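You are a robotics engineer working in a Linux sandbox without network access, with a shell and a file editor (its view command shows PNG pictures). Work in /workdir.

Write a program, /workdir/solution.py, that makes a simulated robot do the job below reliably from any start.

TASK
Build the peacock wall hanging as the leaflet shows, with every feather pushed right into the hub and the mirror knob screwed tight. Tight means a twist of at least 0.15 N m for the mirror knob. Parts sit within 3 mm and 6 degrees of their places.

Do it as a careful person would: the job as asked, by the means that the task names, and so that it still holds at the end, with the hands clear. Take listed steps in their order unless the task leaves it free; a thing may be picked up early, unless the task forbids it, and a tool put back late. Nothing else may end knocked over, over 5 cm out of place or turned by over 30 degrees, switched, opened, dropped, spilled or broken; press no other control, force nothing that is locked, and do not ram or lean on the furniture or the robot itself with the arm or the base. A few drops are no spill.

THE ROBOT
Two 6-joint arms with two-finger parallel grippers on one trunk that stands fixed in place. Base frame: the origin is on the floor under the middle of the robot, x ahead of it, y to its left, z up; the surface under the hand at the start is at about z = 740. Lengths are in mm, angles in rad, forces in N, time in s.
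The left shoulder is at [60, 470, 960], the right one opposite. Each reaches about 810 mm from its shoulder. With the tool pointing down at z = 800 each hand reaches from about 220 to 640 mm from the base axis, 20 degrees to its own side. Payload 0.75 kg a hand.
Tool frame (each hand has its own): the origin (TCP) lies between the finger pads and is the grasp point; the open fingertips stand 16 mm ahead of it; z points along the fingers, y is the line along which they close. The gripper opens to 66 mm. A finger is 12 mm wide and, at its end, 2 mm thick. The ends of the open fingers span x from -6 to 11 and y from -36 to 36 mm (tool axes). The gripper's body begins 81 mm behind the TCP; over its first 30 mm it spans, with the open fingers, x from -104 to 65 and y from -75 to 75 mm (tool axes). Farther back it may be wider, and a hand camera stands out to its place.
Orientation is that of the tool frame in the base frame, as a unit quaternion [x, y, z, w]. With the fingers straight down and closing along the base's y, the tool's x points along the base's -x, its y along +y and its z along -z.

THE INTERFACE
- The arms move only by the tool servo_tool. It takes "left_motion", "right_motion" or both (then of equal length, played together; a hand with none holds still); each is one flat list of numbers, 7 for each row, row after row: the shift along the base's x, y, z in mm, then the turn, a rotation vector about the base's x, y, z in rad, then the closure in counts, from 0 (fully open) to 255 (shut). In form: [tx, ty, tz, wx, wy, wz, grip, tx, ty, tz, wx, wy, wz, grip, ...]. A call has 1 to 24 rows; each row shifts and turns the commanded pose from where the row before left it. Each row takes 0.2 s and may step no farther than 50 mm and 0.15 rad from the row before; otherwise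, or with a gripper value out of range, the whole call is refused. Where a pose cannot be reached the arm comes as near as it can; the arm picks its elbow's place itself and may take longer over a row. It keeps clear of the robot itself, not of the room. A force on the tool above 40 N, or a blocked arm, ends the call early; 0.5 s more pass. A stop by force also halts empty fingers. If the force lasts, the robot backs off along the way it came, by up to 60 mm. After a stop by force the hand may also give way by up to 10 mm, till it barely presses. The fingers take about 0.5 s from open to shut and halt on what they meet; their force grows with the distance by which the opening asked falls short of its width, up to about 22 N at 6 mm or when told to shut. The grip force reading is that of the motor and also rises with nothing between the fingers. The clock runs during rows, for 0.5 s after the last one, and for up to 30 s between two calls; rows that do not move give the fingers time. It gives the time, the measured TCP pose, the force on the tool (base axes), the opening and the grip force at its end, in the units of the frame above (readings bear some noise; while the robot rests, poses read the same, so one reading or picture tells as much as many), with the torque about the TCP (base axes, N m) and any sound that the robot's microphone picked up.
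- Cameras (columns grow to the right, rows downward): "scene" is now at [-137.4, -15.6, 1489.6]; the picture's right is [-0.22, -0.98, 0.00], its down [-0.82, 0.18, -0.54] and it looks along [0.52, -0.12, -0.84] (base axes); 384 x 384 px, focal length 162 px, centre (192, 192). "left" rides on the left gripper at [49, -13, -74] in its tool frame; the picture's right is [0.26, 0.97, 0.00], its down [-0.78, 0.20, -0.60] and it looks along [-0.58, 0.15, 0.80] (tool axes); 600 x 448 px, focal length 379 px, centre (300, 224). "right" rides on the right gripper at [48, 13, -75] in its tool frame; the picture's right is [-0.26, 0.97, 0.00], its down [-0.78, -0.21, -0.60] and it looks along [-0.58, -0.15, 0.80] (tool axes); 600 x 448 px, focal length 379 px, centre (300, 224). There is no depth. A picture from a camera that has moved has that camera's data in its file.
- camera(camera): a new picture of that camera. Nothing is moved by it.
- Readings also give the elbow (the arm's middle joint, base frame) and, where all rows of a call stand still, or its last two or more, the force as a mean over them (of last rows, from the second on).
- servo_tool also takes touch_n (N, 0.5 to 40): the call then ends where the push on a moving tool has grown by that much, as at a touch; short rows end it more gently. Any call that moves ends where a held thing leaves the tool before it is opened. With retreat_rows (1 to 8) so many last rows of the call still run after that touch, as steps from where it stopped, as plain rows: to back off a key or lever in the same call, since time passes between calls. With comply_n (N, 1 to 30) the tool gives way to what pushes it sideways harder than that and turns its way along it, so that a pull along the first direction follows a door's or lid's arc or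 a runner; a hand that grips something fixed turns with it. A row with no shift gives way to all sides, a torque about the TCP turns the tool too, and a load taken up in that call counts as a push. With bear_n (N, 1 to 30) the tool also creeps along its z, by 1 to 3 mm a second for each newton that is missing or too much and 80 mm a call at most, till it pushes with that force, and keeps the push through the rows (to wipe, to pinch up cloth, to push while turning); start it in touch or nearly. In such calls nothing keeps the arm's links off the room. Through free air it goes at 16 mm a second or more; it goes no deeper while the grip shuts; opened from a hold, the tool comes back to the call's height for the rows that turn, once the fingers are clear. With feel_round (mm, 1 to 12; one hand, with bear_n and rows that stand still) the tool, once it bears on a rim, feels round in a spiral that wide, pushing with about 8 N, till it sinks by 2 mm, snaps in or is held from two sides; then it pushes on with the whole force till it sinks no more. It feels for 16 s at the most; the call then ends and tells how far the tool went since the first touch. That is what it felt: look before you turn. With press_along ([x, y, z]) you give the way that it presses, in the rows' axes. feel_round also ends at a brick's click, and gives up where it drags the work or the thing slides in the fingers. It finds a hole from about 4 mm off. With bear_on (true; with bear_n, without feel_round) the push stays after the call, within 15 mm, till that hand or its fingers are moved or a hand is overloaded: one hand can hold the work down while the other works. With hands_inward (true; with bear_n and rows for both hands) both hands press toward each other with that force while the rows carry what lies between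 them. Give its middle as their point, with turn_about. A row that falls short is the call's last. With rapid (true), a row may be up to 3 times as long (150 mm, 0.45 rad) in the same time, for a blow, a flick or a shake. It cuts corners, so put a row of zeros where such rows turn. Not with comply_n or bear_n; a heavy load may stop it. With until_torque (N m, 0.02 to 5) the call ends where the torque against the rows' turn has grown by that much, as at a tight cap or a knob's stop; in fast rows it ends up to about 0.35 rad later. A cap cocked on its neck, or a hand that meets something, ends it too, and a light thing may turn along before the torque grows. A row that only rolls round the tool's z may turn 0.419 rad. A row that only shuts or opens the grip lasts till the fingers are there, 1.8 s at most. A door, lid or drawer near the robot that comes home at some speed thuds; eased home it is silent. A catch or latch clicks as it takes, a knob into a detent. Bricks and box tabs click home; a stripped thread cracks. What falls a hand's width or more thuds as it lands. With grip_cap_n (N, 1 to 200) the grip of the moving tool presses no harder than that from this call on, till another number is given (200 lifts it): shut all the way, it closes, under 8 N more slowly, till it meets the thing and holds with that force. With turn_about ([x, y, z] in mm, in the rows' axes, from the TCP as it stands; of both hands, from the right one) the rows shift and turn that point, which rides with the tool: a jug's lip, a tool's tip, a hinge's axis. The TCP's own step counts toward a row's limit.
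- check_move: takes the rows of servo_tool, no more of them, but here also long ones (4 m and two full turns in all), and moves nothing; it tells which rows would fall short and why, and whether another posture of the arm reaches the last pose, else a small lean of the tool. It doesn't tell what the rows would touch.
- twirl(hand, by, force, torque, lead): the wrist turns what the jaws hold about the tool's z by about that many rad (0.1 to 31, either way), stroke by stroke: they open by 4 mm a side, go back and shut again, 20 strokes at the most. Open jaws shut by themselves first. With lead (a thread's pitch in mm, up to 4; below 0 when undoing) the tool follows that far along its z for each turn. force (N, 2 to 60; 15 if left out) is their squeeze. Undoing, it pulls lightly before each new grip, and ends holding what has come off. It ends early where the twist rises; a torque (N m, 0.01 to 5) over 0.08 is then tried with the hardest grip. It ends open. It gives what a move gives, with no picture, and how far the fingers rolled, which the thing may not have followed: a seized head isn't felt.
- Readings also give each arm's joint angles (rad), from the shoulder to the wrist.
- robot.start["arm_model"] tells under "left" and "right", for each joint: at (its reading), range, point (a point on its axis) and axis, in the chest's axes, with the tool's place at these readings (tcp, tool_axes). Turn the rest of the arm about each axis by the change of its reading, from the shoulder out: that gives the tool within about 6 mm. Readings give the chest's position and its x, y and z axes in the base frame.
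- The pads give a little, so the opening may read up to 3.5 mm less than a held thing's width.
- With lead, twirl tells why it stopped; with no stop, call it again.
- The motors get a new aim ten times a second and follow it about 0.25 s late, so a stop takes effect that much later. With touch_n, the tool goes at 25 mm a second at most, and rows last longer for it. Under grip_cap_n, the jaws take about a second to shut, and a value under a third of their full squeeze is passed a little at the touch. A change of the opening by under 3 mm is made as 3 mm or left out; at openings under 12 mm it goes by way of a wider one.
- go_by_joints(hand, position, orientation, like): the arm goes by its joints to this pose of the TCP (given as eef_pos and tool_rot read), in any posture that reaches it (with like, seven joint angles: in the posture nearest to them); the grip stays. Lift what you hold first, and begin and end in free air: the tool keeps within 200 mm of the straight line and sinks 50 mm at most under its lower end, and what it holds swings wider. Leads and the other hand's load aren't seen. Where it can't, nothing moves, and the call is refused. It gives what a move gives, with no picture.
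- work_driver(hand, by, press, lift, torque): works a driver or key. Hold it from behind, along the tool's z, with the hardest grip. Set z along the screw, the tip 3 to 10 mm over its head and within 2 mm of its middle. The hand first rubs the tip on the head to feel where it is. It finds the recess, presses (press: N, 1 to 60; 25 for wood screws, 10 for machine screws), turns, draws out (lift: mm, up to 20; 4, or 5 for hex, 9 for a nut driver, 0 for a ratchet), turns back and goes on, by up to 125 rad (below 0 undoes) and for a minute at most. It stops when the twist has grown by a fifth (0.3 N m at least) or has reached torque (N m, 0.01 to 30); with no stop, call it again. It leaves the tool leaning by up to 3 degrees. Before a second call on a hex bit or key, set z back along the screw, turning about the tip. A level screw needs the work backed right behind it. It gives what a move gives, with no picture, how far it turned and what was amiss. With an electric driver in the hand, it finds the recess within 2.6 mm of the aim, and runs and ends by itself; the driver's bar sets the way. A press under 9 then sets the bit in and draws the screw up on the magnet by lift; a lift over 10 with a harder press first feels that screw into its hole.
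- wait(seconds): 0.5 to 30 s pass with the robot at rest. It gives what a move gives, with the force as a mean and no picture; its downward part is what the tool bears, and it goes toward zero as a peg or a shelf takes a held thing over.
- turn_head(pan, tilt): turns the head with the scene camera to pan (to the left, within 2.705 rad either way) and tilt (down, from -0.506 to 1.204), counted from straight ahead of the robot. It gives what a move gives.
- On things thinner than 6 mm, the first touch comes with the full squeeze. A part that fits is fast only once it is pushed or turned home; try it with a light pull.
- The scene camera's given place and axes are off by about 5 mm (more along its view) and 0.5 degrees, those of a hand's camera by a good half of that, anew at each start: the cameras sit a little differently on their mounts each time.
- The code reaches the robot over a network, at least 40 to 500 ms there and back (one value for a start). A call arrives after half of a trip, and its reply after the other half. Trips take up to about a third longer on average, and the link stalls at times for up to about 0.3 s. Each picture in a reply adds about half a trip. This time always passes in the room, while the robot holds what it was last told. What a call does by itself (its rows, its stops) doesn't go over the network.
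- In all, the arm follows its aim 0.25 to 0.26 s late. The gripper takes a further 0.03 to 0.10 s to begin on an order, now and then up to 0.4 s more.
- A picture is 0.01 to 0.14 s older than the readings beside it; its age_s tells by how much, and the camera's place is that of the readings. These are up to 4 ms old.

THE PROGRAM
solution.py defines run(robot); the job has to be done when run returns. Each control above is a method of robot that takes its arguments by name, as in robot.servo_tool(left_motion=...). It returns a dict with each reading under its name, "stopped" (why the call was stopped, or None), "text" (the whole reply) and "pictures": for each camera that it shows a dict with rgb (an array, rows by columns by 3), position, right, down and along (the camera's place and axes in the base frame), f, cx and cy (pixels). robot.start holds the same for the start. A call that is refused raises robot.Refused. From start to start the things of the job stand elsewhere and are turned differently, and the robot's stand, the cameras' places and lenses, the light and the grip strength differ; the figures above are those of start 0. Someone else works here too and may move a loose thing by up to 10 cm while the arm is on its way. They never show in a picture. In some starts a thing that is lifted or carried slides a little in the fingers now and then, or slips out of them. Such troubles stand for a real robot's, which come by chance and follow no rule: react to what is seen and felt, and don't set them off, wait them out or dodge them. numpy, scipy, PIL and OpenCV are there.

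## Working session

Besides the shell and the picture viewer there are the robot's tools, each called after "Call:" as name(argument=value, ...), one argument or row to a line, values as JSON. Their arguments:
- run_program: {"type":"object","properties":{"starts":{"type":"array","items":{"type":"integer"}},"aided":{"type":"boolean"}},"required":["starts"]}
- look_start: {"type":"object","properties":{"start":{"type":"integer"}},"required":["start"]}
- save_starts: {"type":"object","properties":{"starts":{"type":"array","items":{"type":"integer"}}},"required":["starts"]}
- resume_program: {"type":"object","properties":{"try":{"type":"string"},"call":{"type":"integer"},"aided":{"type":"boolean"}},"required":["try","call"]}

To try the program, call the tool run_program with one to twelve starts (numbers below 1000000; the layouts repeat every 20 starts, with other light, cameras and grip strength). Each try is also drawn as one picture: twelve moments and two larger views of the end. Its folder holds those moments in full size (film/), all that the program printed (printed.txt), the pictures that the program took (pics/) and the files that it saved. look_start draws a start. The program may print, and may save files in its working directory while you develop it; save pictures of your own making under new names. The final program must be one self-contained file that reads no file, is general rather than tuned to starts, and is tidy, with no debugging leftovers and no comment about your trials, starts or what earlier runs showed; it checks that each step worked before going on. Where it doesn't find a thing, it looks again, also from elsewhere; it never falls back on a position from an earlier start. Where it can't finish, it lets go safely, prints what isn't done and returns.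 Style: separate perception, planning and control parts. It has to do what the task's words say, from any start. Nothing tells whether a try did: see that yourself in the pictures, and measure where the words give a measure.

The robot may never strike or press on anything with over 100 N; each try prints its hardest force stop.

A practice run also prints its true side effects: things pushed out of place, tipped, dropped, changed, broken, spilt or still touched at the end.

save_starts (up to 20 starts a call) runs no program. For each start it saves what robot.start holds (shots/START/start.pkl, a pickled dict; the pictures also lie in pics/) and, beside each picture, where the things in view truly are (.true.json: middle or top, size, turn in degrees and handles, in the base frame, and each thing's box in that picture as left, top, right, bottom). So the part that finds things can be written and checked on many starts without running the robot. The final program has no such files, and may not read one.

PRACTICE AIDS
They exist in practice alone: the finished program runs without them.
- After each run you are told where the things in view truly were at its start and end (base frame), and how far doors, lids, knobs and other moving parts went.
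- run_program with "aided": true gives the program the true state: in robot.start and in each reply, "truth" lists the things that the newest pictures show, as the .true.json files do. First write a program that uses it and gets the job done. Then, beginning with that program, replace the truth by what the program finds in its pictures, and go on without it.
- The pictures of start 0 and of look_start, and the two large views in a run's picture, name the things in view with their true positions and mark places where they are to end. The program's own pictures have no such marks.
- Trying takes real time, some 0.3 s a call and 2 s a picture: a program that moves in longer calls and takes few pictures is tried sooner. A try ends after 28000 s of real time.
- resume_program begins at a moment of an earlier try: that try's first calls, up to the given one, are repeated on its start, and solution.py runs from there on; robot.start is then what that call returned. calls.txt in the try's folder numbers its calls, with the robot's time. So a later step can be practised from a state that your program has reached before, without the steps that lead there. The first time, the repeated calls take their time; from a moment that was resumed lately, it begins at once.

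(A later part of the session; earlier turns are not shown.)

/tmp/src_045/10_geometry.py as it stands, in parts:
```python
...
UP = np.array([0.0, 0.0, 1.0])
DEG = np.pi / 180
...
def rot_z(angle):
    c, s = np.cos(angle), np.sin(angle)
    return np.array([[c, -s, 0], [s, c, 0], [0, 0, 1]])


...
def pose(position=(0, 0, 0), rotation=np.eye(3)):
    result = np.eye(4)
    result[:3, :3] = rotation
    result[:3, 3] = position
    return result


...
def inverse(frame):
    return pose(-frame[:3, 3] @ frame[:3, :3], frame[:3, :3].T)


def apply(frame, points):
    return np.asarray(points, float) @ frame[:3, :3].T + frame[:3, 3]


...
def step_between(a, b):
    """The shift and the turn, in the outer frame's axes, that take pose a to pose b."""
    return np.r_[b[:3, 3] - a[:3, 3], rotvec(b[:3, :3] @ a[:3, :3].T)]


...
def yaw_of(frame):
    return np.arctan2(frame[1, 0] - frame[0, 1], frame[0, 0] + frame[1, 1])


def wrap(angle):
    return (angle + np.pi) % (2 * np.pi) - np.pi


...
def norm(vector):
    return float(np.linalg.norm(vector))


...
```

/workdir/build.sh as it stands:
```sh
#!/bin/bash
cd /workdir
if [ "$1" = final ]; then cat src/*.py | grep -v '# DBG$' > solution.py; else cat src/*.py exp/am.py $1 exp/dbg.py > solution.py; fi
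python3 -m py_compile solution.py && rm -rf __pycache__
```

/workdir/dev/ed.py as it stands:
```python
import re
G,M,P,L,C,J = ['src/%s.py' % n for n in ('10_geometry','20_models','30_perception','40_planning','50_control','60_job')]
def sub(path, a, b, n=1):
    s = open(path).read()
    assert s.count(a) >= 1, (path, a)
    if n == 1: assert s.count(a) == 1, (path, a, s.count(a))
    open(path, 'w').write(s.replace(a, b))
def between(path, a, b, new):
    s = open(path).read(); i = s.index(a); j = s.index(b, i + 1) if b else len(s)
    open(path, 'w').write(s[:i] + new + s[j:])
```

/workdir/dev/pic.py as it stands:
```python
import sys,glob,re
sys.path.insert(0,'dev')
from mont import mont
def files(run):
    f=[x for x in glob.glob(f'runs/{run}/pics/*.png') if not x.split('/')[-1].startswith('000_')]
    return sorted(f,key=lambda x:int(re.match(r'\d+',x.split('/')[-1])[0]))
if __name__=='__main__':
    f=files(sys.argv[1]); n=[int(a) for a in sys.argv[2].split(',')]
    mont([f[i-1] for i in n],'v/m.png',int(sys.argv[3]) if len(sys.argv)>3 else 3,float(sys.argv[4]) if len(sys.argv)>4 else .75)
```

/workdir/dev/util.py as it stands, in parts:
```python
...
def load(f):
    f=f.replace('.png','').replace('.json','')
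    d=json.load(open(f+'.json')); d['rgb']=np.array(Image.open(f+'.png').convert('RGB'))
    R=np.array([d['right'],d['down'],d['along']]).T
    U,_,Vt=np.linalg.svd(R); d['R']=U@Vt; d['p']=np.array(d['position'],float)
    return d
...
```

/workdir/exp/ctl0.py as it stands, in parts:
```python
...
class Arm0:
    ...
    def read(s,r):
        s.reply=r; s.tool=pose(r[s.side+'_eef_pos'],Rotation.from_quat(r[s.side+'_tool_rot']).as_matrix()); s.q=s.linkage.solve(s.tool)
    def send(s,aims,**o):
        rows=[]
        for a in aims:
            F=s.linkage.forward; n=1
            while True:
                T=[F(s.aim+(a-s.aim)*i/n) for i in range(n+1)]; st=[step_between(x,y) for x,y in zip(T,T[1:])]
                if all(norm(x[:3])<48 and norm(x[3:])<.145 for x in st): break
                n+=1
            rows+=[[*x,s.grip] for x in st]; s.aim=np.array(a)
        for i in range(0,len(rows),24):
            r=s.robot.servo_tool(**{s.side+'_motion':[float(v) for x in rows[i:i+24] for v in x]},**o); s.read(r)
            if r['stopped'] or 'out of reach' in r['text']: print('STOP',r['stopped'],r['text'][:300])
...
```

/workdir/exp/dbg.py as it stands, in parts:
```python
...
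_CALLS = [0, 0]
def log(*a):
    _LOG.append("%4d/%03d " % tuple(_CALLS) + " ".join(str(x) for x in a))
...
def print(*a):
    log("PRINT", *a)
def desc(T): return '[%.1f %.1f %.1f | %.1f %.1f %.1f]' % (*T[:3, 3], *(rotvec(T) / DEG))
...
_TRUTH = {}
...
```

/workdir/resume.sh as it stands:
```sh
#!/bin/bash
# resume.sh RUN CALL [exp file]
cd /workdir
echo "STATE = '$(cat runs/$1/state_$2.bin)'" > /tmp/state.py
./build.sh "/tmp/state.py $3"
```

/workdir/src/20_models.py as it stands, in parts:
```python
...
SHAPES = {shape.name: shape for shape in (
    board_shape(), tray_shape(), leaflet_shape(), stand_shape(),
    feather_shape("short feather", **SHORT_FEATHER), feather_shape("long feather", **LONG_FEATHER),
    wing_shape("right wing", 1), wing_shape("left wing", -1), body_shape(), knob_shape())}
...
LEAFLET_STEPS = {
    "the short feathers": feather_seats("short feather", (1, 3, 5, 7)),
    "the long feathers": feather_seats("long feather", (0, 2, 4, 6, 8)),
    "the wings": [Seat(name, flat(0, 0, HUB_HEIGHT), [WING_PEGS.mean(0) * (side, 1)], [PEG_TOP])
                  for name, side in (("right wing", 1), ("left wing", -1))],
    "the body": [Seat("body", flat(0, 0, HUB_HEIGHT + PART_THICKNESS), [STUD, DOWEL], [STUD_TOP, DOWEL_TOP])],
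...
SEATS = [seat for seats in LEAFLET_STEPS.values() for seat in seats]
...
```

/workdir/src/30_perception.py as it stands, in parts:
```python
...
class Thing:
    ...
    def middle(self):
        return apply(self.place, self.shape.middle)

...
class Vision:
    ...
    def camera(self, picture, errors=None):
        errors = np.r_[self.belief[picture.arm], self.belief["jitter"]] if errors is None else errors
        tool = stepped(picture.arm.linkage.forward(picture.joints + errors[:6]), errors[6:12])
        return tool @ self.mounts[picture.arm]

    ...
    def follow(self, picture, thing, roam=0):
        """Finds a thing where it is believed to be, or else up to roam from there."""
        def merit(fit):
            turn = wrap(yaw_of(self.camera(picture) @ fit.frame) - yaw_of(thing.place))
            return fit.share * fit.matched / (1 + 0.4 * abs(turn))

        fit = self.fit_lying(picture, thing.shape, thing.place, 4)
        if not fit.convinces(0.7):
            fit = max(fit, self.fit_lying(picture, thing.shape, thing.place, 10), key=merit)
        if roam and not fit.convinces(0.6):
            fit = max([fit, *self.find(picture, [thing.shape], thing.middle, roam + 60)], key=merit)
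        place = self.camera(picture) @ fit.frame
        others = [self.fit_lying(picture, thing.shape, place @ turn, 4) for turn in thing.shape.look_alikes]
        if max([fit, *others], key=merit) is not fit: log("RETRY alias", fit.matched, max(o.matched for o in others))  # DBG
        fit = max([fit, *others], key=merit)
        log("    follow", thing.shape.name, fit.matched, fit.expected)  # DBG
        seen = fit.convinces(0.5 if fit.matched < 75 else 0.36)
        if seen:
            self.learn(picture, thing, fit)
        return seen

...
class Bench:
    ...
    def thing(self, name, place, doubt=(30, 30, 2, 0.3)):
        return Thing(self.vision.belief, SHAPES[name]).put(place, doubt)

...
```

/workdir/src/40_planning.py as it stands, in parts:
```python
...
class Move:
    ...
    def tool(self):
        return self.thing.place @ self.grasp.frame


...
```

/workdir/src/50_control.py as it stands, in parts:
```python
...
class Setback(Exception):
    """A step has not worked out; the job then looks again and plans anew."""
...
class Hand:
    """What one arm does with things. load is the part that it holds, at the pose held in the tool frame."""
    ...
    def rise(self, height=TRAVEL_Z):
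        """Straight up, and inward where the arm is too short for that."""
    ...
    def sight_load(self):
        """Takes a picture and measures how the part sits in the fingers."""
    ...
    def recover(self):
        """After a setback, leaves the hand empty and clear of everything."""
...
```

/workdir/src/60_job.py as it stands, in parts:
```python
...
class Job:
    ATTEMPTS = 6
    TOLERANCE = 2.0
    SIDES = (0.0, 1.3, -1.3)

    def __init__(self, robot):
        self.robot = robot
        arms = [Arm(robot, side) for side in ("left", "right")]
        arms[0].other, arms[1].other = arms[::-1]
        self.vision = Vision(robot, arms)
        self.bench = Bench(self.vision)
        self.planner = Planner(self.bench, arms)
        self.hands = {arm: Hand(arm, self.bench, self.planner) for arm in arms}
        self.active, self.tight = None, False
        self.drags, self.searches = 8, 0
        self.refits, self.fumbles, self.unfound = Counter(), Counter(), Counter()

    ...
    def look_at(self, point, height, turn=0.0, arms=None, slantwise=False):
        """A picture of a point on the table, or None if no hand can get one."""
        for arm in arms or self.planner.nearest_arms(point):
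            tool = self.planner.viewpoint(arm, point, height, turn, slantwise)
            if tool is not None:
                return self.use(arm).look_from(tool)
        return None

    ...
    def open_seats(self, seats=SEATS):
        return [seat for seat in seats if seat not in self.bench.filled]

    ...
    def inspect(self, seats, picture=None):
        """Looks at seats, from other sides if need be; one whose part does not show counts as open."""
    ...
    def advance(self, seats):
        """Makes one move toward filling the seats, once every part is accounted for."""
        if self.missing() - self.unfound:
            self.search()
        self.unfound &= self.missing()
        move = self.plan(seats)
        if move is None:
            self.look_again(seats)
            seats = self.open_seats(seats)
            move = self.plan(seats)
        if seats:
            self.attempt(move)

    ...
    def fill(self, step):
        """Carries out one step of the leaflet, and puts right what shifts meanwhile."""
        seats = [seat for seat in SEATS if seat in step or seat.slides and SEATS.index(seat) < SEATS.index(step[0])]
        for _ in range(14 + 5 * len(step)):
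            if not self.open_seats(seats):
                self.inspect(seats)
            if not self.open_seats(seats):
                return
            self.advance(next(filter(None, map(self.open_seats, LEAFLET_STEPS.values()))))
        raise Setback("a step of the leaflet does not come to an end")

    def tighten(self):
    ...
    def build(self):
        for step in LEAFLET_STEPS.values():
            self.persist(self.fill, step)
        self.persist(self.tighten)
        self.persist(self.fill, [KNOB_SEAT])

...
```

Call:
resume_program(
  try="055_start4406",
  call=365,
  aided=true,
)

```text
start 4406: the program ran to its end; ended at 717 s after 29 calls; force stops 0; side effects: pc long5 is still touched; picture: runs/057_start4406/film.png
truly, at the start (base frame, mm): peacock board middle [502.0, 119.0, 766.0], turned -164.0 degrees; long feather middle [365.0, 491.0, 750.0], turned -98.0 degrees; short feather middle [403.0, -134.0, 750.0], turned -2.0 degrees; long feather middle [422.0, 483.0, 750.0], turned -98.0 degrees; short feather middle [400.0, -190.0, 750.0], turned -2.0 degrees; long feather middle [479.0, 475.0, 750.0], turned -98.0 degrees; short feather middle [398.0, -246.0, 750.0], turned -2.0 degrees; long feather middle [537.0, 467.0, 750.0], turned -98.0 degrees; short feather middle [396.0, -302.0, 750.0], turned -2.0 degrees; long feather middle [707.0, 431.0, 745.0], turned 45.0 degrees; peacock wing middle [489.0, -127.0, 750.0], turned -64.0 degrees; peacock wing middle [573.0, -210.0, 750.0], turned 80.0 degrees; peacock body middle [573.0, -292.0, 750.0], turned -92.0 degrees; mirror knob middle [471.0, -287.0, 752.0], turned -92.0 degrees; long feather tray middle [479.0, 475.0, 746.0], turned -98.0 degrees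; peacock piece tray middle [499.0, -222.0, 746.0], turned -92.0 degrees
truly, at the end (base frame, mm): peacock board middle [391.0, 25.0, 766.0], turned -162.0 degrees; long feather middle [461.0, 81.0, 755.0], turned 9.0 degrees; long feather middle [345.0, -10.0, 755.0], turned -112.0 degrees; short feather middle [375.0, 3.0, 755.0], turned -92.0 degrees; long feather middle [302.0, 27.0, 755.0], turned -151.0 degrees; short feather middle [334.0, 19.0, 755.0], turned -131.0 degrees; long feather middle [403.0, -13.0, 755.0], turned -72.0 degrees; long feather middle [555.0, 359.0, 847.0], turned 87.0 degrees; peacock wing middle [489.0, -127.0, 750.0], turned -64.0 degrees; peacock wing middle [573.0, -210.0, 750.0], turned 80.0 degrees; peacock body middle [573.0, -292.0, 750.0], turned -92.0 degrees; long feather tray middle [481.0, 468.0, 798.0], turned -96.0 degrees; peacock leaflet middle [808.0, 117.0, 873.0], turned -88.0 degrees; peacock piece tray middle [499.0, -222.0, 746.0], turned -92.0 degrees
 382/005 up [563.3 384.8 779.2 | -122.8 130.2 -1.7] 28.8 [-0.8, 0.0, -6.9] 
 384/006 up [562.3 386.0 790.4 | -123.1 130.2 -1.2] 28.8 [0.7, -0.2, -7.2] 
 386/007 up [561.7 387.6 801.6 | -123.5 130.2 -0.7] 28.8 [0.6, 0.0, -6.1] [
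 388/008 up [560.6 389.7 815.1 | -123.9 130.2 -0.2] 28.5 [-1.6, 0.1, -6.2] 
 390/009 up [559.1 391.9 826.0 | -124.3 130.0 0.2] 28.8 [0.1, -0.4, -6.5] [
 392/010 up [558.6 394.4 836.9 | 124.6 -129.8 -0.7] 28.8 [0.6, -1.1, -7.5] 
 394/011 up [557.0 397.0 848.3 | 124.8 -129.3 -1.0] 28.8 [-0.2, 0.9, -6.3] 
 394/011 too many calls
{} moves 1 [394, 11] real 51 cpu 6
```

```bash
cd /workdir; cat > /tmp/mk.sh <<'EOF'
cat > /tmp/x.py <<EOT
CARRY_ROOM = $1
def resumed(job):
    def lift(self):
        self.rise(self.arm.tool[2, 3] + $2)
        self.sight_load()
    Hand.lift = lift
    def take_stock(self, move):
        arm = self.active.arm
        log("PRINT at", desc(arm.tool @ self.active.held))
        self.active.recover()
        for k in range(2):
            self.look_at(self.bench.last_seen[move.thing.shape], 130, k)
            log("PRINT", [([round(c) for c in t['centre']], round(t['yaw']), t.get('tilt')) for t in _TRUTH[_CALLS[1]] if 'long' in t['name'] and t['centre'][1] > 150])
        raise KeyboardInterrupt
    Job.take_stock = take_stock
    Job.confirm = lambda self, seat: (_ for _ in ()).throw(KeyboardInterrupt)
    job.build()
EOT
cd /workdir; ./resume.sh 055_start4406 333 /tmp/x.py
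EOF
bash /tmp/mk.sh 34 46
```

```text
(no output)
```

Call:
resume_program(
  try="055_start4406",
  call=333,
  aided=true,
)

```text
start 4406: the program ran to its end; ended at 626 s after 18 calls; force stops 0; side effects: none; picture: runs/058_start4406/film.png
truly, at the start (base frame, mm): peacock board middle [502.0, 119.0, 766.0], turned -164.0 degrees; long feather middle [365.0, 491.0, 750.0], turned -98.0 degrees; short feather middle [403.0, -134.0, 750.0], turned -2.0 degrees; long feather middle [422.0, 483.0, 750.0], turned -98.0 degrees; short feather middle [400.0, -190.0, 750.0], turned -2.0 degrees; long feather middle [479.0, 475.0, 750.0], turned -98.0 degrees; short feather middle [398.0, -246.0, 750.0], turned -2.0 degrees; long feather middle [537.0, 467.0, 750.0], turned -98.0 degrees; short feather middle [396.0, -302.0, 750.0], turned -2.0 degrees; long feather middle [707.0, 431.0, 745.0], turned 45.0 degrees; peacock wing middle [489.0, -127.0, 750.0], turned -64.0 degrees; peacock wing middle [573.0, -210.0, 750.0], turned 80.0 degrees; peacock body middle [573.0, -292.0, 750.0], turned -92.0 degrees; mirror knob middle [471.0, -287.0, 752.0], turned -92.0 degrees; long feather tray middle [479.0, 475.0, 746.0], turned -98.0 degrees; peacock piece tray middle [499.0, -222.0, 746.0], turned -92.0 degrees
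truly, at the end (base frame, mm): peacock board middle [391.0, 25.0, 766.0], turned -162.0 degrees; long feather middle [461.0, 81.0, 755.0], turned 9.0 degrees; long feather middle [345.0, -10.0, 755.0], turned -112.0 degrees; short feather middle [375.0, 3.0, 755.0], turned -92.0 degrees; long feather middle [302.0, 27.0, 755.0], turned -151.0 degrees; short feather middle [334.0, 19.0, 755.0], turned -131.0 degrees; long feather middle [403.0, -13.0, 755.0], turned -72.0 degrees; long feather middle [534.0, 360.0, 757.0], turned 68.0 degrees; peacock wing middle [489.0, -127.0, 750.0], turned -64.0 degrees; peacock wing middle [573.0, -210.0, 750.0], turned 80.0 degrees; peacock body middle [573.0, -292.0, 750.0], turned -92.0 degrees; long feather tray middle [479.0, 475.0, 746.0], turned -98.0 degrees; peacock leaflet middle [808.0, 117.0, 873.0], turned -88.0 degrees; peacock piece tray middle [499.0, -222.0, 746.0], turned -92.0 degrees
 345/004 stopped in row 14 (left hand): the held thing left the tool; the c
 345/004 at [505.0 261.5 794.2 | -1.2 4.6 53.9]
 349/005 [([534, 360, 757], 68, 90), ([479, 475, 746], -98, 0)]
 351/006 [([534, 360, 757], 68, 90), ([479, 475, 746], -98, 0)]
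 351/006 too many calls
{} moves 1 [351, 6] real 21 cpu 1
```

```bash
bash /tmp/mk.sh 8 18
```

```text
(no output)
```

Call:
resume_program(
  try="055_start4406",
  call=333,
  aided=true,
)

```text
start 4406: the program ran to its end; ended at 638 s after 25 calls; force stops 0; side effects: none; picture: runs/059_start4406/film.png
truly, at the start (base frame, mm): peacock board middle [502.0, 119.0, 766.0], turned -164.0 degrees; long feather middle [365.0, 491.0, 750.0], turned -98.0 degrees; short feather middle [403.0, -134.0, 750.0], turned -2.0 degrees; long feather middle [422.0, 483.0, 750.0], turned -98.0 degrees; short feather middle [400.0, -190.0, 750.0], turned -2.0 degrees; long feather middle [479.0, 475.0, 750.0], turned -98.0 degrees; short feather middle [398.0, -246.0, 750.0], turned -2.0 degrees; long feather middle [537.0, 467.0, 750.0], turned -98.0 degrees; short feather middle [396.0, -302.0, 750.0], turned -2.0 degrees; long feather middle [707.0, 431.0, 745.0], turned 45.0 degrees; peacock wing middle [489.0, -127.0, 750.0], turned -64.0 degrees; peacock wing middle [573.0, -210.0, 750.0], turned 80.0 degrees; peacock body middle [573.0, -292.0, 750.0], turned -92.0 degrees; mirror knob middle [471.0, -287.0, 752.0], turned -92.0 degrees; long feather tray middle [479.0, 475.0, 746.0], turned -98.0 degrees; peacock piece tray middle [499.0, -222.0, 746.0], turned -92.0 degrees
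truly, at the end (base frame, mm): peacock board middle [389.0, 26.0, 766.0], turned -162.0 degrees; short feather middle [415.0, 19.0, 755.0], turned -50.0 degrees; long feather middle [343.0, -9.0, 755.0], turned -112.0 degrees; short feather middle [373.0, 5.0, 755.0], turned -92.0 degrees; long feather middle [301.0, 28.0, 755.0], turned -151.0 degrees; short feather middle [333.0, 20.0, 755.0], turned -131.0 degrees; long feather middle [402.0, -12.0, 755.0], turned -72.0 degrees; short feather middle [438.0, 56.0, 755.0], turned -12.0 degrees; long feather middle [447.0, 22.0, 755.0], turned -34.0 degrees; peacock wing middle [489.0, -127.0, 750.0], turned -64.0 degrees; peacock wing middle [573.0, -210.0, 750.0], turned 80.0 degrees; peacock body middle [573.0, -292.0, 750.0], turned -92.0 degrees; peacock piece tray middle [499.0, -222.0, 746.0], turned -92.0 degrees; peacock leaflet middle [808.0, 117.0, 873.0], turned -88.0 degrees
 358/008 too many calls
{'alias 0 1': 1} moves 1 [358, 8] real 38 cpu 2
```

```bash
bash /tmp/mk.sh 14 27
```

```text
(no output)
```

Call:
resume_program(
  try="055_start4406",
  call=333,
  aided=true,
)

```text
start 4406: the program ran to its end; ended at 638 s after 25 calls; force stops 0; side effects: none; picture: runs/060_start4406/film.png
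truly, at the start (base frame, mm): peacock board middle [502.0, 119.0, 766.0], turned -164.0 degrees; long feather middle [365.0, 491.0, 750.0], turned -98.0 degrees; short feather middle [403.0, -134.0, 750.0], turned -2.0 degrees; long feather middle [422.0, 483.0, 750.0], turned -98.0 degrees; short feather middle [400.0, -190.0, 750.0], turned -2.0 degrees; long feather middle [479.0, 475.0, 750.0], turned -98.0 degrees; short feather middle [398.0, -246.0, 750.0], turned -2.0 degrees; long feather middle [537.0, 467.0, 750.0], turned -98.0 degrees; short feather middle [396.0, -302.0, 750.0], turned -2.0 degrees; long feather middle [707.0, 431.0, 745.0], turned 45.0 degrees; peacock wing middle [489.0, -127.0, 750.0], turned -64.0 degrees; peacock wing middle [573.0, -210.0, 750.0], turned 80.0 degrees; peacock body middle [573.0, -292.0, 750.0], turned -92.0 degrees; mirror knob middle [471.0, -287.0, 752.0], turned -92.0 degrees; long feather tray middle [479.0, 475.0, 746.0], turned -98.0 degrees; peacock piece tray middle [499.0, -222.0, 746.0], turned -92.0 degrees
truly, at the end (base frame, mm): peacock board middle [391.0, 26.0, 766.0], turned -162.0 degrees; short feather middle [417.0, 18.0, 755.0], turned -50.0 degrees; long feather middle [345.0, -10.0, 755.0], turned -112.0 degrees; short feather middle [375.0, 4.0, 755.0], turned -92.0 degrees; long feather middle [302.0, 27.0, 755.0], turned -151.0 degrees; short feather middle [334.0, 19.0, 755.0], turned -131.0 degrees; long feather middle [403.0, -12.0, 755.0], turned -72.0 degrees; short feather middle [439.0, 55.0, 755.0], turned -12.0 degrees; long feather middle [449.0, 24.0, 755.0], turned -32.0 degrees; peacock wing middle [489.0, -127.0, 750.0], turned -64.0 degrees; peacock wing middle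 [573.0, -210.0, 750.0], turned 80.0 degrees; peacock body middle [573.0, -292.0, 750.0], turned -92.0 degrees; peacock piece tray middle [499.0, -222.0, 746.0], turned -92.0 degrees; peacock leaflet middle [808.0, 117.0, 873.0], turned -88.0 degrees
 358/008 too many calls
{'alias 0 1': 1} moves 1 [358, 8] real 40 cpu 2
```

```bash
bash /tmp/mk.sh 22 35
```

```text
(no output)
```

Call:
resume_program(
  try="055_start4406",
  call=333,
  aided=true,
)

```text
start 4406: the program ran to its end; ended at 672 s after 43 calls; force stops 0; side effects: none; picture: runs/061_start4406/film.png
truly, at the start (base frame, mm): peacock board middle [502.0, 119.0, 766.0], turned -164.0 degrees; long feather middle [365.0, 491.0, 750.0], turned -98.0 degrees; short feather middle [403.0, -134.0, 750.0], turned -2.0 degrees; long feather middle [422.0, 483.0, 750.0], turned -98.0 degrees; short feather middle [400.0, -190.0, 750.0], turned -2.0 degrees; long feather middle [479.0, 475.0, 750.0], turned -98.0 degrees; short feather middle [398.0, -246.0, 750.0], turned -2.0 degrees; long feather middle [537.0, 467.0, 750.0], turned -98.0 degrees; short feather middle [396.0, -302.0, 750.0], turned -2.0 degrees; long feather middle [707.0, 431.0, 745.0], turned 45.0 degrees; peacock wing middle [489.0, -127.0, 750.0], turned -64.0 degrees; peacock wing middle [573.0, -210.0, 750.0], turned 80.0 degrees; peacock body middle [573.0, -292.0, 750.0], turned -92.0 degrees; mirror knob middle [471.0, -287.0, 752.0], turned -92.0 degrees; long feather tray middle [479.0, 475.0, 746.0], turned -98.0 degrees; peacock piece tray middle [499.0, -222.0, 746.0], turned -92.0 degrees
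truly, at the end (base frame, mm): peacock board middle [385.0, 56.0, 766.0], turned -144.0 degrees; long feather middle [436.0, 129.0, 755.0], turned 25.0 degrees; short feather middle [412.0, 57.0, 755.0], turned -32.0 degrees; long feather middle [353.0, 7.0, 755.0], turned -95.0 degrees; short feather middle [377.0, 30.0, 755.0], turned -74.0 degrees; long feather middle [301.0, 30.0, 755.0], turned -133.0 degrees; short feather middle [334.0, 33.0, 755.0], turned -112.0 degrees; long feather middle [409.0, 23.0, 755.0], turned -55.0 degrees; short feather middle [423.0, 100.0, 755.0], turned 9.0 degrees; long feather middle [454.0, 64.0, 755.0], turned -19.0 degrees; peacock wing middle [489.0, -127.0, 750.0], turned -64.0 degrees; peacock wing middle [573.0, -210.0, 750.0], turned 80.0 degrees; peacock body middle [573.0, -292.0, 750.0], turned -92.0 degrees; peacock piece tray middle [499.0, -222.0, 746.0], turned -92.0 degrees; peacock leaflet middle [808.0, 117.0, 873.0], turned -88.0 degrees; long feather tray middle [479.0, 475.0, 746.0], turned -98.0 degrees
 369/013 the board does not show
 369/013 at [403.4 80.3 751.9 | -0.1 -0.2 -19.4]
 374/014 [([479, 475, 746], -98, 0)]
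 376/015 [([479, 475, 746], -98, 0)]
 376/015 too many calls
{'alias 0 1': 1, 'alias 31 33': 1, 'alias 37 38': 1, 'enter long feather': 1, 'alias 0 2': 1, 'alias 13 16': 1} moves 1 [376, 15] real 101 cpu 4
```

```bash
cd /workdir; grep -n -B8 -A8 "alias 64 71" runs/055_start4411/log.txt | grep -v "   fit" | cut -c1-170; echo; grep -n -B6 -A6 "alias 29 33\|alias 24 32" runs/055_start4410/log.txt | grep -v "   fit" | cut -c1-170
```

```text
636- 339/109     carry [776, 776, 776, 776, 775, 776, 776, 777, 782, 784, 785, 786, 786, 786, 787, 781, 777, 777, 784, 792, 796, 797, 797, 797, 796, 807, 810, 811, 821, 8
637- 344/110     in hand 109 133 [0.0 0.1 0.0 | 0.3 0.0 -0.1] 28.4
638- 344/110     follow board 69 74
639- 344/110   sight [31.0 -1.0 35.6 | 0.0 0.1 0.4] board moved [0.3 -0.4 -0.0 | 0.0 0.0 0.0]
640- 346/111     in hand 119 133 [-0.0 -0.0 0.0 | 0.1 0.0 0.0] 28.4
641- 346/111     follow board 47 47
642- 346/111   sight [31.6 0.8 8.2 | 0.0 -2.5 -0.0] board moved [-0.1 -0.3 -0.0 | 0.0 0.0 -0.1]
643- 348/112     in hand 115 132 [0.2 0.0 -1.2 | 0.0 -0.7 -0.0] 28.4
644: 348/112 RETRY alias 64 71
645- 348/112     follow board 71 77
646- 348/112   sight [10.0 -15.3 0.3 | -0.2 -1.8 -20.0] board moved [-0.4 0.9 -0.5 | 0.0 0.0 20.1]
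647- 349/112     feel 1.3 [10.3 -2.6 -1.0 | -0.4 -3.0 -0.8]
648- 350/113     in hand 112 143 [0.8 -4.4 -1.2 | 0.1 -0.8 2.9] 28.4
649- 350/113     follow board 66 71
650- 350/113   sight [9.4 -1.0 -0.8 | 0.6 -2.3 8.5] board moved [6.8 9.6 0.8 | 0.0 0.0 -12.1]
651- 353/114     in hand 106 138 [-0.1 0.1 0.6 | 0.0 0.4 -0.0] 28.4
652- 353/114     follow board 87 94

681- 253/085     route 828.0 500 24
682- 253/085     carry [774, 774, 774, 774, 779, 776, 781, 781, 781, 781, 782, 791, 799, 808, 817, 826, 826, 826, 826, 826, 826, 826, 826, 817, 808, 799, 798, 798, 798]
683- 256/086     in hand 118 143 [-0.1 -2.9 1.7 | -0.2 1.0 1.8] 28.6
684- 256/086     follow board 52 52
685- 256/086   sight [30.6 2.1 26.1 | -0.1 -0.7 -2.0] board moved [-0.1 -0.2 0.0 | 0.0 0.0 0.1]
686- 258/087     in hand 118 143 [0.0 -0.2 -0.1 | 0.3 -0.0 0.1] 28.6
687: 258/087 RETRY alias 29 33
688- 258/087     follow board 29 31
689- 258/087   sight [28.7 -21.8 8.2 | -0.2 -2.6 -20.0] board moved [-0.2 -0.3 0.1 | 0.0 0.0 19.9]
690- 261/088     in hand 110 146 [0.6 1.6 -4.6 | 0.3 -2.8 -1.0] 28.6
691: 261/088 RETRY alias 24 32
692- 261/088     follow board 32 43
693- 261/088   sight [20.0 8.4 2.4 | -0.2 0.0 18.7] board moved [2.7 -1.5 -0.3 | 0.0 0.0 -18.4]
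694- 261/088 RETRY enter long feather
695- 264/089     in hand 115 146 [0.1 -0.3 -1.2 | 0.3 -0.9 0.2] 28.6
696- 264/089 RETRY alias 0 13
697- 264/089     follow board 13 15
```

```bash
cd /workdir; awk -F/ '$1>=322 && $1<=400' runs/055_start4409/log.txt | grep -v "   fit\|route\|follow\|in hand\|carry" | cut -c1-150 | awk '!/feel/ || ++n%4==0'; awk -F/ '$1>=496 && $1<=520' runs/055_start4409/log.txt | grep -v "   fit\|route\|carry" | cut -c1-150
```

```text
 323/104   sight [1.9 0.2 9.2 | -1.2 -0.0 -0.4] board moved [-0.9 -1.3 -0.0 | 0.0 0.0 0.7]
 323/104 RETRY enter left wing
 325/105   sight [1.7 1.1 14.6 | 0.4 -0.4 -0.1] board moved [0.1 0.1 0.0 | 0.0 0.0 0.1]
 327/106   sight [0.1 -0.6 9.0 | 0.4 0.1 -0.1] board moved [0.3 -0.0 -0.0 | 0.0 0.0 -0.1]
 330/106     feel 2.0 [0.2 -1.0 9.3 | -0.6 0.0 -0.3]
 334/106     feel 3.4 [1.1 -0.2 9.7 | -0.7 0.2 0.2]
 338/106     feel 4.8 [2.1 1.0 9.7 | -0.6 0.0 0.6]
 339/107   sight [1.2 -0.2 10.0 | -0.0 -0.3 -0.5] board moved [-1.1 -1.0 0.0 | 0.0 0.0 1.1]
 339/107 RETRY enter left wing
 341/108   sight [0.8 0.2 15.1 | 0.5 -0.2 -0.2] board moved [0.3 -0.1 -0.0 | 0.0 0.0 0.1]
 343/109   sight [0.0 -0.6 9.9 | 0.5 -0.2 0.3] board moved [-0.1 0.3 -0.0 | 0.0 0.0 -0.0]
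 347/109     feel 2.3 [-0.4 -1.4 10.0 | -0.3 0.3 -0.4]
 351/109     feel 3.7 [-0.1 -1.8 9.7 | -0.4 0.4 -0.3]
 355/110   sight [0.7 -0.6 9.8 | -0.2 -0.5 -0.9] board moved [-1.5 -1.6 0.0 | 0.0 0.0 1.3]
 355/110 RETRY enter left wing
 357/111   sight [0.8 1.5 13.7 | 0.0 -0.1 -0.0] board moved [0.5 -0.4 0.0 | 0.0 0.0 -0.0]
 359/112   sight [0.9 -0.1 9.1 | -0.4 -0.0 0.1] board moved [-0.1 -0.5 -0.0 | 0.0 0.0 -0.1]
 360/112     feel 1.3 [0.4 -1.1 9.5 | -0.6 0.1 0.2]
 364/112     feel 2.7 [0.1 -1.5 9.3 | -0.6 0.1 0.1]
 368/112     feel 4.1 [0.6 -0.7 9.0 | -0.4 -0.1 0.3]
 371/113   sight [0.7 -0.5 9.4 | -0.1 -0.2 -0.6] board moved [-0.1 0.0 0.0 | 0.0 0.0 1.3]
 371/113 RETRY enter left wing
 371/113 PRINT Setback: the left wing does not go in
 378/115   release [478.8 -42.2 742.2 | -0.2 0.5 120.0] [-1.6 -0.9 1.8 | -0.4 0.1 0.0]
 381/115 MOVE right left wing [478.8 -42.2 740.0 | 0.0 0.0 120.0] w40 lean(-6 -8) cost 0.8 seat 10 
 383/116     observe [('left wing', [511.0, -62.0, 750.0], 121)]
 387/117   down [0.7 -1.4 -0.6 | -0.0 -0.1 0.0] 58
 388/117   grip 38.9 40
 394/119   sight [3.2 -1.1 43.8 | 2.0 0.3 0.1] board moved [-0.5 -1.4 -0.1 | 0.0 0.0 -0.1]
 396/120   sight [0.5 -0.7 16.1 | 0.1 0.3 0.2] board moved [-0.0 0.1 -0.0 | 0.0 0.0 -0.2]
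 398/121   sight [-0.3 -0.2 7.3 | -1.6 0.3 0.2] board moved [-0.0 0.2 0.0 | 0.0 0.0 0.0]
 400/121     feel 1.6 [-0.8 -0.5 9.0 | -0.2 0.3 0.0]
 496/156   grip 25.6 27
 498/157     in hand 31 61 [-0.0 -1.1 -0.1 | 0.6 -1.1 0.1] 25.6
 501/158     in hand 27 62 [0.0 -0.0 0.4 | -0.0 0.2 0.0] 25.6
 501/158     follow board 205 315
 501/158   sight [2.9 -2.0 19.1 | -0.1 -0.3 0.3] board moved [-0.4 -1.3 0.6 | 0.0 0.0 0.0]
 503/159     in hand 30 62 [-0.0 0.0 -0.0 | -0.1 0.0 -0.0] 25.6
 503/159     follow board 188 317
 503/159   sight [0.9 0.5 13.2 | 0.2 -0.2 -0.0] board moved [0.4 -0.0 0.1 | 0.0 0.0 -0.0]
 505/160     in hand 24 61 [-0.5 -0.3 1.4 | 0.1 -0.3 0.0] 25.6
 505/160 PRINT Setback: the knob does not show in the fingers
 510/161     follow board 445 566
 510/161     check knob 64 73 84
 510/161   review 12 knob [0.1 0.3 5.4 | 0.2 -0.2 -0.0] error 5.4
 513/162     follow board 370 585
 513/162     check short feather 63 66 126
 513/162   review 0 short feather [0.1 -0.1 -0.0 | 0.0 -0.0 1.7] error 1.0
 513/162     check short feather 98 103 126
 513/162   review 1 short feather [0.6 -0.4 -0.0 | 0.0 0.0 1.8] error 1.2
 513/162     check short feather 36 43 126
 513/162     check short feather 77 99 126
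 513/162   review 3 short feather [0.1 -0.8 -0.0 | -0.0 0.0 1.5] error 0.8
 513/162     check long feather 159 162 180
 513/162   review 4 long feather [0.0 -0.0 -0.0 | 0.0 0.0 1.2] error 1.2
 513/162     check long feather 42 45 180
 513/162     check long feather 115 128 180
 513/162   review 6 long feather [-0.2 -0.1 -0.0 | 0.0 0.0 -0.0] error 0.4
 513/162     check long feather 132 148 180
 513/162   review 7 long feather [-0.3 -0.3 -0.0 | 0.0 0.0 -0.8] error 1.0
 513/162     check long feather 134 150 180
 513/162   review 8 long feather [0.4 -0.2 -0.0 | -0.0 0.0 -0.3] error 1.0
 513/162     check knob 69 84 84
 513/162   review 12 knob [0.1 0.2 6.3 | 0.0 0.3 -0.0] error 6.3
 515/163     follow board 388 596
 515/163     check short feather 62 65 126
 515/163   review 2 short feather [-0.4 -0.3 -0.0 | 0.0 0.0 -0.8] error 0.8
 515/163     check long feather 73 75 180
 515/163   review 5 long feather [-0.4 -0.1 -0.0 | 0.0 0.0 -0.1] error 0.2
 517/164     follow board 376 589
 517/164     check short feather 65 68 126
 517/164   review 0 short feather [0.1 -0.2 0.0 | 0.0 -0.0 1.7] error 1.0
 517/164     check short feather 99 103 126
 517/164   review 1 short feather [0.6 -0.4 -0.0 | 0.0 0.0 1.9] error 1.2
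 517/164     check short feather 38 44 126
 517/164   review 2 short feather [-0.1 -0.4 -0.0 | 0.0 0.0 -0.8] error 0.9
 517/164     check short feather 78 99 126
 517/164   review 3 short feather [0.0 -0.7 -0.0 | 0.0 0.0 1.4] error 0.7
 517/164     check long feather 157 162 180
 517/164   review 4 long feather [0.1 -0.0 -0.0 | 0.0 0.0 1.2] error 1.3
 517/164     check long feather 43 46 180
 517/164     check long feather 115 128 180
 517/164   review 6 long feather [-0.2 -0.1 -0.0 | 0.0 0.0 -0.1] error 0.3
 517/164     check long feather 131 149 180
 517/164   review 7 long feather [-0.1 -0.2 -0.0 | 0.0 0.0 -0.8] error 1.1
 517/164     check long feather 137 150 180
 517/164   review 8 long feather [0.5 -0.1 -0.0 | -0.0 0.0 -0.3] error 1.1
 517/164     check knob 69 83 84
 517/164   review 12 knob [0.0 0.3 6.2 | 0.1 0.3 -0.0] error 6.2
 519/165     follow board 350 545
 519/165     check long feather 54 56 180
```

```bash
cd /workdir; cat > /tmp/t3.py <<'EOF'
exec(open('dev/ver.py').read().split("if __name__")[0])
def rel(run,ns,key,seat):
    T,S=pickle.load(open(f'runs/{run}/truth.pkl','rb'))
    for n in ns:
        b=[t for t in T[n] if 'board' in t['name']]
        if not b: continue
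        b=b[0]; R=rot_z(b['yaw']*DEG); B=pose(np.array(b['centre'])*(1,1,0)-R@np.r_[SHAPES['board'].middle[:2],0]+750*UP,R)
        w=min((t for t in T[n] if key in t['name']),key=lambda t:norm(np.array(t['centre'])-apply(B@seat.place,seat.shape.centre)))
        print(n,(apply(inverse(B),np.array(w['centre']))-apply(seat.place,seat.shape.centre)).round(1),round(wrap((w['yaw']-b['yaw'])*DEG)/DEG,1),w.get('tilt'),b['centre'],b['yaw'])
rel('055_start4409',range(102,114),'wing',SEATS[10]); rel('055_start4409',range(120,126),'wing',SEATS[10])
EOF
python3 /tmp/t3.py; grep -n "WING_PEGS =\|PEG_TOP =\|^STUD\|^DOWEL" src/20_models.py; sed -n '/^class Seat/,/^def feather_seats/p' src/20_models.py; for r in runs/05[35]_*; do grep -A2 "RETRY alias" $r/log.txt | grep -v "^--" | awk '/RETRY alias/{a=$4;b=$5;c=$1;next} /follow/{m=$4;e=$5; if(b>15) print "'$r'",c,a,b,m,e}' ; done
```

```text
102 [ 0.9 -0.7 16.4] 1.0 2 [357.0, 19.0, 766.0] 168.0
103 [ 1.1 -1.7  9.4] 1.0 2 [357.0, 19.0, 766.0] 168.0
104 [1.7 0.2 9.4] 0.0 2 [357.0, 18.0, 766.0] 169.0
105 [ 2.7  0.4 14.4] 0.0 3 [357.0, 18.0, 766.0] 169.0
106 [ 1.  -1.   8.4] 0.0 2 [357.0, 18.0, 766.0] 169.0
107 [ 1.8 -0.1  9.4] 0.0 2 [357.0, 17.0, 766.0] 170.0
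108 [ 0.8 -0.3 14.4] 0.0 2 [357.0, 17.0, 766.0] 170.0
109 [ 1.  -1.3  9.4] 1.0 2 [357.0, 17.0, 766.0] 170.0
110 [ 1.9 -0.4  8.4] 0.0 2 [357.0, 15.0, 766.0] 171.0
111 [ 1.7  0.6 13.4] 1.0 2 [357.0, 15.0, 766.0] 171.0
112 [ 1.9 -0.4  9.4] 1.0 2 [357.0, 15.0, 766.0] 171.0
113 [ 1.9 -0.7  8.4] 0.0 2 [358.0, 14.0, 766.0] 172.0
120 [ 1.9 -0.7 13.4] 1.0 3 [358.0, 14.0, 766.0] 172.0
121 [0.8 0.1 6.4] 1.0 3 [358.0, 14.0, 766.0] 172.0
122 [0.8 0.1 4.4] 1.0 3 [358.0, 14.0, 766.0] 172.0
123 [0.8 0.1 3.4] 1.0 2 [358.0, 14.0, 766.0] 172.0
124 [0.8 0.1 3.4] 1.0 2 [358.0, 14.0, 766.0] 172.0
125 [0.8 0.1 0.4] 0.0 0 [358.0, 14.0, 766.0] 172.0
30:STUD = np.array([0.0, -12.0])
31:STUD_TOP = 43.0
32:DOWEL = np.array([0.0, 22.0])
33:DOWEL_TOP = 33.0
34:WING_PEGS = np.array([[22.0, -6.0], [26.0, -26.0]])
35:PEG_TOP = 23.6
class Seat:
    """Where a part belongs, in the board's frame. A part without pins slides in along its -x.

    gates are the distances from home at which the part meets the slot's mouth or a pin's top.
    """

    def __init__(self, name, place, pins=(), pin_tops=()):
        self.shape, self.place, self.pins, self.slides = SHAPES[name], place, pins, not pins
        self.entry = np.array([1.0, 0, 0]) if self.slides else UP
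        self.gates = [HUB_RADIUS - SLOT_END] if self.slides else [top - place[2, 3] for top in pin_tops]

    def before(self, distance, height=0.0, dip=0.0):
        """The place that lies this far back on the way in, lifted and with the tip dipped."""
        return self.place @ pose(self.entry * distance + UP * height, rot_y(-dip))

    def miss(self, place):
        """How far a part is from home: back along the way in, beside it, and turned."""
        change = inverse(self.place) @ place
        point = np.zeros(3) if self.slides else self.shape.middle
        shift = apply(change, point) - point
        back = shift @ self.entry
        return back, norm(shift - back * self.entry), 0.0 if self.shape.round else norm(rotvec(change))

    def error(self, place):
        """How far a part is from its place in mm, a turn of 2 degrees counting as 1 mm."""
        back, _, turn = self.miss(place)
        middle = apply(place, self.shape.middle) - apply(self.place, self.shape.middle)
        way = self.place[:3, :3] @ self.entry
        return max(np.hypot(max(back + 0.5 * self.slides, 0), norm(middle - (middle @ way) * way)), turn / DEG / 2)

    def aside(self, place, gate):
        """The level miss, in the board's axes, of the stem's tip or of the holes."""
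        point = np.r_[self.pins[gate], 0] if self.pins else np.zeros(3)
        shift = (apply(place, point) - apply(self.place, point)) * (1, 1, 0)
        way = self.place[:3, :3] @ self.entry
        return shift - (shift @ way) * way

    def has_taken(self, place, gate=0):
        """Whether a part is past a gate."""
        back, beside, turn = self.miss(place)
        return -4 < back < self.gates[gate] - (1 if self.shape.round else 2) and beside < 4 and turn < 0.25


def feather_seats(name, slots):
runs/055_start4410 258/087 29 33 29 31
runs/055_start4410 261/088 24 32 32 43
runs/055_start4411 348/112 64 71 71 77
```

```bash
cd /workdir; cat > /tmp/e4.py <<'EOF'
exec(open('dev/ed.py').read())
sub(P, '''        """Finds a thing where it is believed to be, or else up to roam from there."""
        def merit(fit):
            turn = wrap(yaw_of(self.camera(picture) @ fit.frame) - yaw_of(thing.place))
            return fit.share * fit.matched / (1 + 0.4 * abs(turn))
''', '''        """Finds a thing where it is believed to be, or else up to roam from there; it seldom turns on the spot."""
        def merit(fit):
            step = step_between(thing.place, self.camera(picture) @ fit.frame)
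            return fit.share * fit.matched / (1 + abs(step[5]) * (1.5 if norm(step[:2]) < 15 else 0.4))
''')
sub(J, '''        for _ in range(14 + 5 * len(step)):
            if not self.open_seats(seats):
                self.inspect(seats)
            if not self.open_seats(seats):
                return
            self.advance(next(filter(None, map(self.open_seats, LEAFLET_STEPS.values()))))
        raise Setback("a step of the leaflet does not come to an end")
''', '''        while True:
            if not self.open_seats(seats):
                self.inspect(seats)
            if not self.open_seats(seats):
                return
            self.advance(next(filter(None, map(self.open_seats, LEAFLET_STEPS.values()))))
''')
sub(J, '''        """Makes one move toward filling the seats, once every part is accounted for."""
''', '''        """Makes one move toward filling the seats, once every part is accounted for."""
        self.moves += 1
        if self.moves > self.MOST_MOVES:
            raise Setback("too many moves have come to nothing")
''')
sub(J, '''    ATTEMPTS = 6
''', '''    ATTEMPTS = 6
    MOST_MOVES = 80
''')
sub(J, '''        self.drags, self.searches = 8, 0
''', '''        self.drags, self.moves, self.searches = 8, 0, 0
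''')
EOF
python3 /tmp/e4.py; grep -n "def step_between" -A5 src/10_geometry.py; for r in runs/0[345]*_start*; do [ -f $r/log.txt ] && echo $(grep -c MOVE $r/log.txt) $(grep -c "is built" $r/log.txt) $r; done | sort -n | awk '$2==1' | tail -5; awk -F/ '$1>=95 && $1<=180' runs/055_start4410/log.txt | grep "MOVE\|PRINT\|RETRY\|down\|grip\|EXAM\|follow short" | cut -c1-170; awk -F/ '$1>=305 && $1<=345' runs/055_start4408/log.txt | grep -v "   fit\|route\|carry" | cut -c1-150
```

```text
80:def step_between(a, b):
81-    """The shift and the turn, in the outer frame's axes, that take pose a to pose b."""
82-    return np.r_[b[:3, 3] - a[:3, 3], rotvec(b[:3, :3] @ a[:3, :3].T)]
83-
84-
85-def stepped(frame, step):
34 1 runs/036_start26
34 1 runs/041_start79
35 1 runs/040_start53
40 1 runs/036_start39
47 1 runs/030_start12
  99/035 MOVE right short feather [358.5 -253.7 744.9 | 0.0 0.0 166.6] w24 lean(0 -0) cost 0.0 seat 1 
 103/037     follow short feather 115 121
 105/037   down [0.7 -0.2 4.0 | 0.0 -0.1 0.0] 36
 105/037 PRINT Setback: the fingers did not get round the short feather
 113/040   EXAMINED short feather area 622 tilt 2 [359.2 -252.3 744.8 | 1.6 2.1 165.1] 1.0 745.0
 113/040 MOVE right short feather [304.2 -376.3 744.8 | 0.0 0.0 -2.8] w24 lean(0 -0) cost 0.0 seat 1 
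 118/042     follow short feather 111 121
 120/042   down [1.6 0.2 -0.0 | 0.2 -0.2 -0.3] 42
 121/042   grip 22.6 24
 138/048 MOVE right short feather [305.5 -320.7 745.1 | 0.0 0.0 -3.0] w24 lean(0 -0) cost 0.0 seat 2 
 142/050     follow short feather 112 122
 144/050   down [-0.4 0.3 -0.9 | -0.0 0.0 0.2] 42
 145/050   grip 22.6 24
 162/056 MOVE right short feather [356.9 -252.7 745.3 | 0.0 0.0 166.7] w24 lean(0 -0) cost 0.9 seat 3 
 164/057 RETRY approach
 164/057 MOVE right short feather [357.6 -253.2 745.5 | 0.0 0.0 166.6] w24 lean(30 6) cost 9.4 [360.3 -226.0 740.0 | 0.0 0.0 150.0] 
 166/058 RETRY approach
 166/058 MOVE right short feather [357.4 -253.5 745.3 | 0.0 0.0 166.7] w24 lean(-1 6) cost 5.9 [300.5 -210.0 740.0 | 0.0 0.0 0.0] 
 168/059 RETRY approach
 168/059 MOVE right short feather [358.1 -253.1 745.6 | 0.0 0.0 166.6] w24 lean(30 6) cost 9.4 [360.3 -226.0 740.0 | 0.0 0.0 150.0] 
 172/061     follow short feather 78 92
 174/061   down [1.6 1.4 0.2 | 0.1 -0.3 -0.1] 42
 175/061   grip 27.4 24
 175/061 PRINT Setback: the fingers missed the short feather
 306/100     tray 28 35 [428.4 -271.0 739.0 | 0.0 0.0 -0.1]
 306/100     observe [('left wing', [429.0, -186.0, 756.0], -77), ('right wing', [530.0, -224.0, 754.0], -90)]
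 308/101     follow left wing 113 120
 310/101   down [1.0 1.1 -0.4 | 0.1 -0.2 0.1] 58
 311/101   grip 38.9 40
 313/102     in hand 89 99 [-0.1 0.7 0.0 | -1.3 0.5 0.0] 38.9
 316/103     in hand 57 99 [-0.1 0.2 -0.3 | -1.1 -0.2 -0.4] 38.9
 316/103     follow board 95 123
 316/103   sight [4.2 -1.1 39.1 | 1.5 0.3 0.3] board moved [0.2 -0.1 -0.0 | 0.0 0.0 0.0]
 318/104     in hand 24 104 [-2.3 -3.4 2.0 | -2.7 -0.9 3.7] 38.9
 318/104 PRINT Setback: the left wing does not show in the fingers
 320/105     in hand 25 102 [-2.2 -3.0 1.8 | -2.3 -1.4 3.3] 38.9
 323/106     in hand 31 102 [-1.3 -1.3 0.5 | -2.4 -2.3 1.4] 38.9
 325/106   release [400.3 -106.8 741.3 | 0.1 0.3 -179.9] [0.3 0.1 0.8 | 0.2 -0.0 0.1]
 328/106 MOVE right left wing [400.3 -106.8 740.0 | -0.0 -0.0 -179.9] w42 lean(-16 -11) cost 2.1 seat 10 
 331/107     tray 44 48 [430.7 -273.2 738.9 | 0.0 0.0 0.2]
 331/107     observe [('left wing', [432.0, -90.0, 750.0], -179)]
 333/108     follow left wing 91 111
 335/108   down [-0.8 -1.6 -1.9 | -0.4 0.5 -0.1] 60
 336/108   grip 41.2 42
 338/109     in hand 85 101 [-0.4 0.6 -1.0 | -1.0 -0.6 0.2] 41.2
 341/110     in hand 59 101 [-0.1 0.1 -0.2 | -0.8 0.1 -0.2] 41.2
 341/110     follow board 75 97
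 341/110   sight [1.5 -3.0 40.6 | 0.6 0.5 0.2] board moved [-0.1 -0.2 0.0 | 0.0 0.0 -0.1]
 343/111     in hand 66 101 [0.0 0.1 0.4 | -0.4 0.0 -0.2] 41.2
 343/111     follow board 76 102
 343/111   sight [0.3 0.2 13.1 | 0.6 0.4 0.1] board moved [0.2 0.2 -0.0 | 0.0 0.0 -0.0]
 345/112     in hand 67 101 [0.0 0.0 -0.1 | -0.1 -0.0 -0.0] 41.2
 345/112     follow board 81 100
 345/112   sight [-0.1 0.0 4.2 | 0.3 0.2 0.3] board moved [0.1 0.1 -0.0 | 0.0 0.0 -0.3]
```

```bash
cd /workdir; awk -F/ '$1>=99 && $1<=205' runs/055_start4410/log.txt | grep "MOVE\|PRINT\|RETRY\|tray\|down\|grip\|EXAM" | cut -c1-150; python3 - <<'EOF'
import pickle
T,S=pickle.load(open('/workdir/runs/055_start4410/truth.pkl','rb'))
for n in (36,37,57,61,62):
    print(n,[(t['name'][:14],[round(c) for c in t['centre']],round(t['yaw']),t.get('size')) for t in T.get(n,[]) if ('piece tray' in t['name'] or 'short' in t['name'] and t['centre'][1]<-200)])
EOF
grep -n "^TRAY" src/20_models.py; python3 dev/pic.py 055_start4410 36,37,57,58,60,61 3 0.7
```

```text
  99/035 MOVE right short feather [358.5 -253.7 744.9 | 0.0 0.0 166.6] w24 lean(0 -0) cost 0.0 seat 1 
 101/036     tray 77 93 [438.3 -366.6 739.0 | 0.0 0.0 -2.8]
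 105/037   down [0.7 -0.2 4.0 | 0.0 -0.1 0.0] 36
 105/037 PRINT Setback: the fingers did not get round the short feather
 113/040   EXAMINED short feather area 622 tilt 2 [359.2 -252.3 744.8 | 1.6 2.1 165.1] 1.0 745.0
 113/040 MOVE right short feather [304.2 -376.3 744.8 | 0.0 0.0 -2.8] w24 lean(0 -0) cost 0.0 seat 1 
 116/041     tray 31 47 [436.4 -373.4 739.0 | 0.0 0.0 -3.0]
 120/042   down [1.6 0.2 -0.0 | 0.2 -0.2 -0.3] 42
 121/042   grip 22.6 24
 138/048 MOVE right short feather [305.5 -320.7 745.1 | 0.0 0.0 -3.0] w24 lean(0 -0) cost 0.0 seat 2 
 140/049     tray 28 44 [434.5 -373.9 739.0 | 0.0 0.0 -3.2]
 144/050   down [-0.4 0.3 -0.9 | -0.0 0.0 0.2] 42
 145/050   grip 22.6 24
 162/056 MOVE right short feather [356.9 -252.7 745.3 | 0.0 0.0 166.7] w24 lean(0 -0) cost 0.9 seat 3 
 164/057     tray 74 76 [436.4 -374.0 739.3 | 0.0 0.0 -2.7]
 164/057 RETRY approach
 164/057 MOVE right short feather [357.6 -253.2 745.5 | 0.0 0.0 166.6] w24 lean(30 6) cost 9.4 [360.3 -226.0 740.0 | 0.0 0.0 150.0] 
 166/058 RETRY approach
 166/058 MOVE right short feather [357.4 -253.5 745.3 | 0.0 0.0 166.7] w24 lean(-1 6) cost 5.9 [300.5 -210.0 740.0 | 0.0 0.0 0.0] 
 168/059     tray 79 85 [436.8 -373.8 739.6 | 0.0 0.0 -2.8]
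 168/059 RETRY approach
 168/059 MOVE right short feather [358.1 -253.1 745.6 | 0.0 0.0 166.6] w24 lean(30 6) cost 9.4 [360.3 -226.0 740.0 | 0.0 0.0 150.0] 
 174/061   down [1.6 1.4 0.2 | 0.1 -0.3 -0.1] 42
 175/061   grip 27.4 24
 175/061 PRINT Setback: the fingers missed the short feather
 185/064   EXAMINED short feather area 618 tilt 1 [357.8 -259.5 745.7 | 0.3 -1.5 160.8] 1.0 746.0
 185/064 MOVE right short feather [357.8 -259.5 745.0 | 0.0 0.0 160.8] w0 lean(-0 0) cost -0.4 [370.9 -286.5 745.0 | 0.0 0.0 160.8] 
 193/065 MOVE right short feather [370.9 -286.5 745.0 | 0.0 0.0 160.8] w24 lean(0 -0) cost 2.5 seat 3 
 196/066     tray 114 120 [434.9 -357.9 739.5 | 0.0 0.0 -2.6]
 200/067   down [1.4 -0.7 -0.1 | 0.1 0.2 0.2] 42
 201/067   grip 22.4 24
36 [('short feather', [329, -242, 750], 167, [64.0, 24.0, 10.0]), ('short feather', [341, -320, 750], -3, [64.0, 24.0, 10.0]), ('short feather', [338, -375, 750], -3, [64.0, 24.0, 10.0]), ('peacock piece ', [439, -352, 746], -93, [250.0, 310.0, 12.0])]
37 [('short feather', [329, -242, 750], 167, [64.0, 24.0, 10.0]), ('short feather', [341, -320, 750], -3, [64.0, 24.0, 10.0]), ('short feather', [338, -375, 750], -3, [64.0, 24.0, 10.0]), ('peacock piece ', [439, -352, 746], -93, [250.0, 310.0, 12.0])]
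57 [('short feather', [329, -242, 750], 167, [64.0, 24.0, 10.0]), ('peacock piece ', [440, -352, 746], -93, [250.0, 310.0, 12.0])]
61 [('short feather', [329, -242, 750], 167, [64.0, 24.0, 10.0]), ('peacock piece ', [440, -352, 746], -93, [250.0, 310.0, 12.0])]
62 [('short feather', [330, -245, 750], 163, [64.0, 24.0, 10.0]), ('peacock piece ', [440, -353, 746], -92, [250.0, 310.0, 12.0])]
16:TRAY_HALF = np.array([155.0, 125.0])
17:TRAY_FLOOR = 5.0
18:TRAY_HEIGHT = 12.0
```

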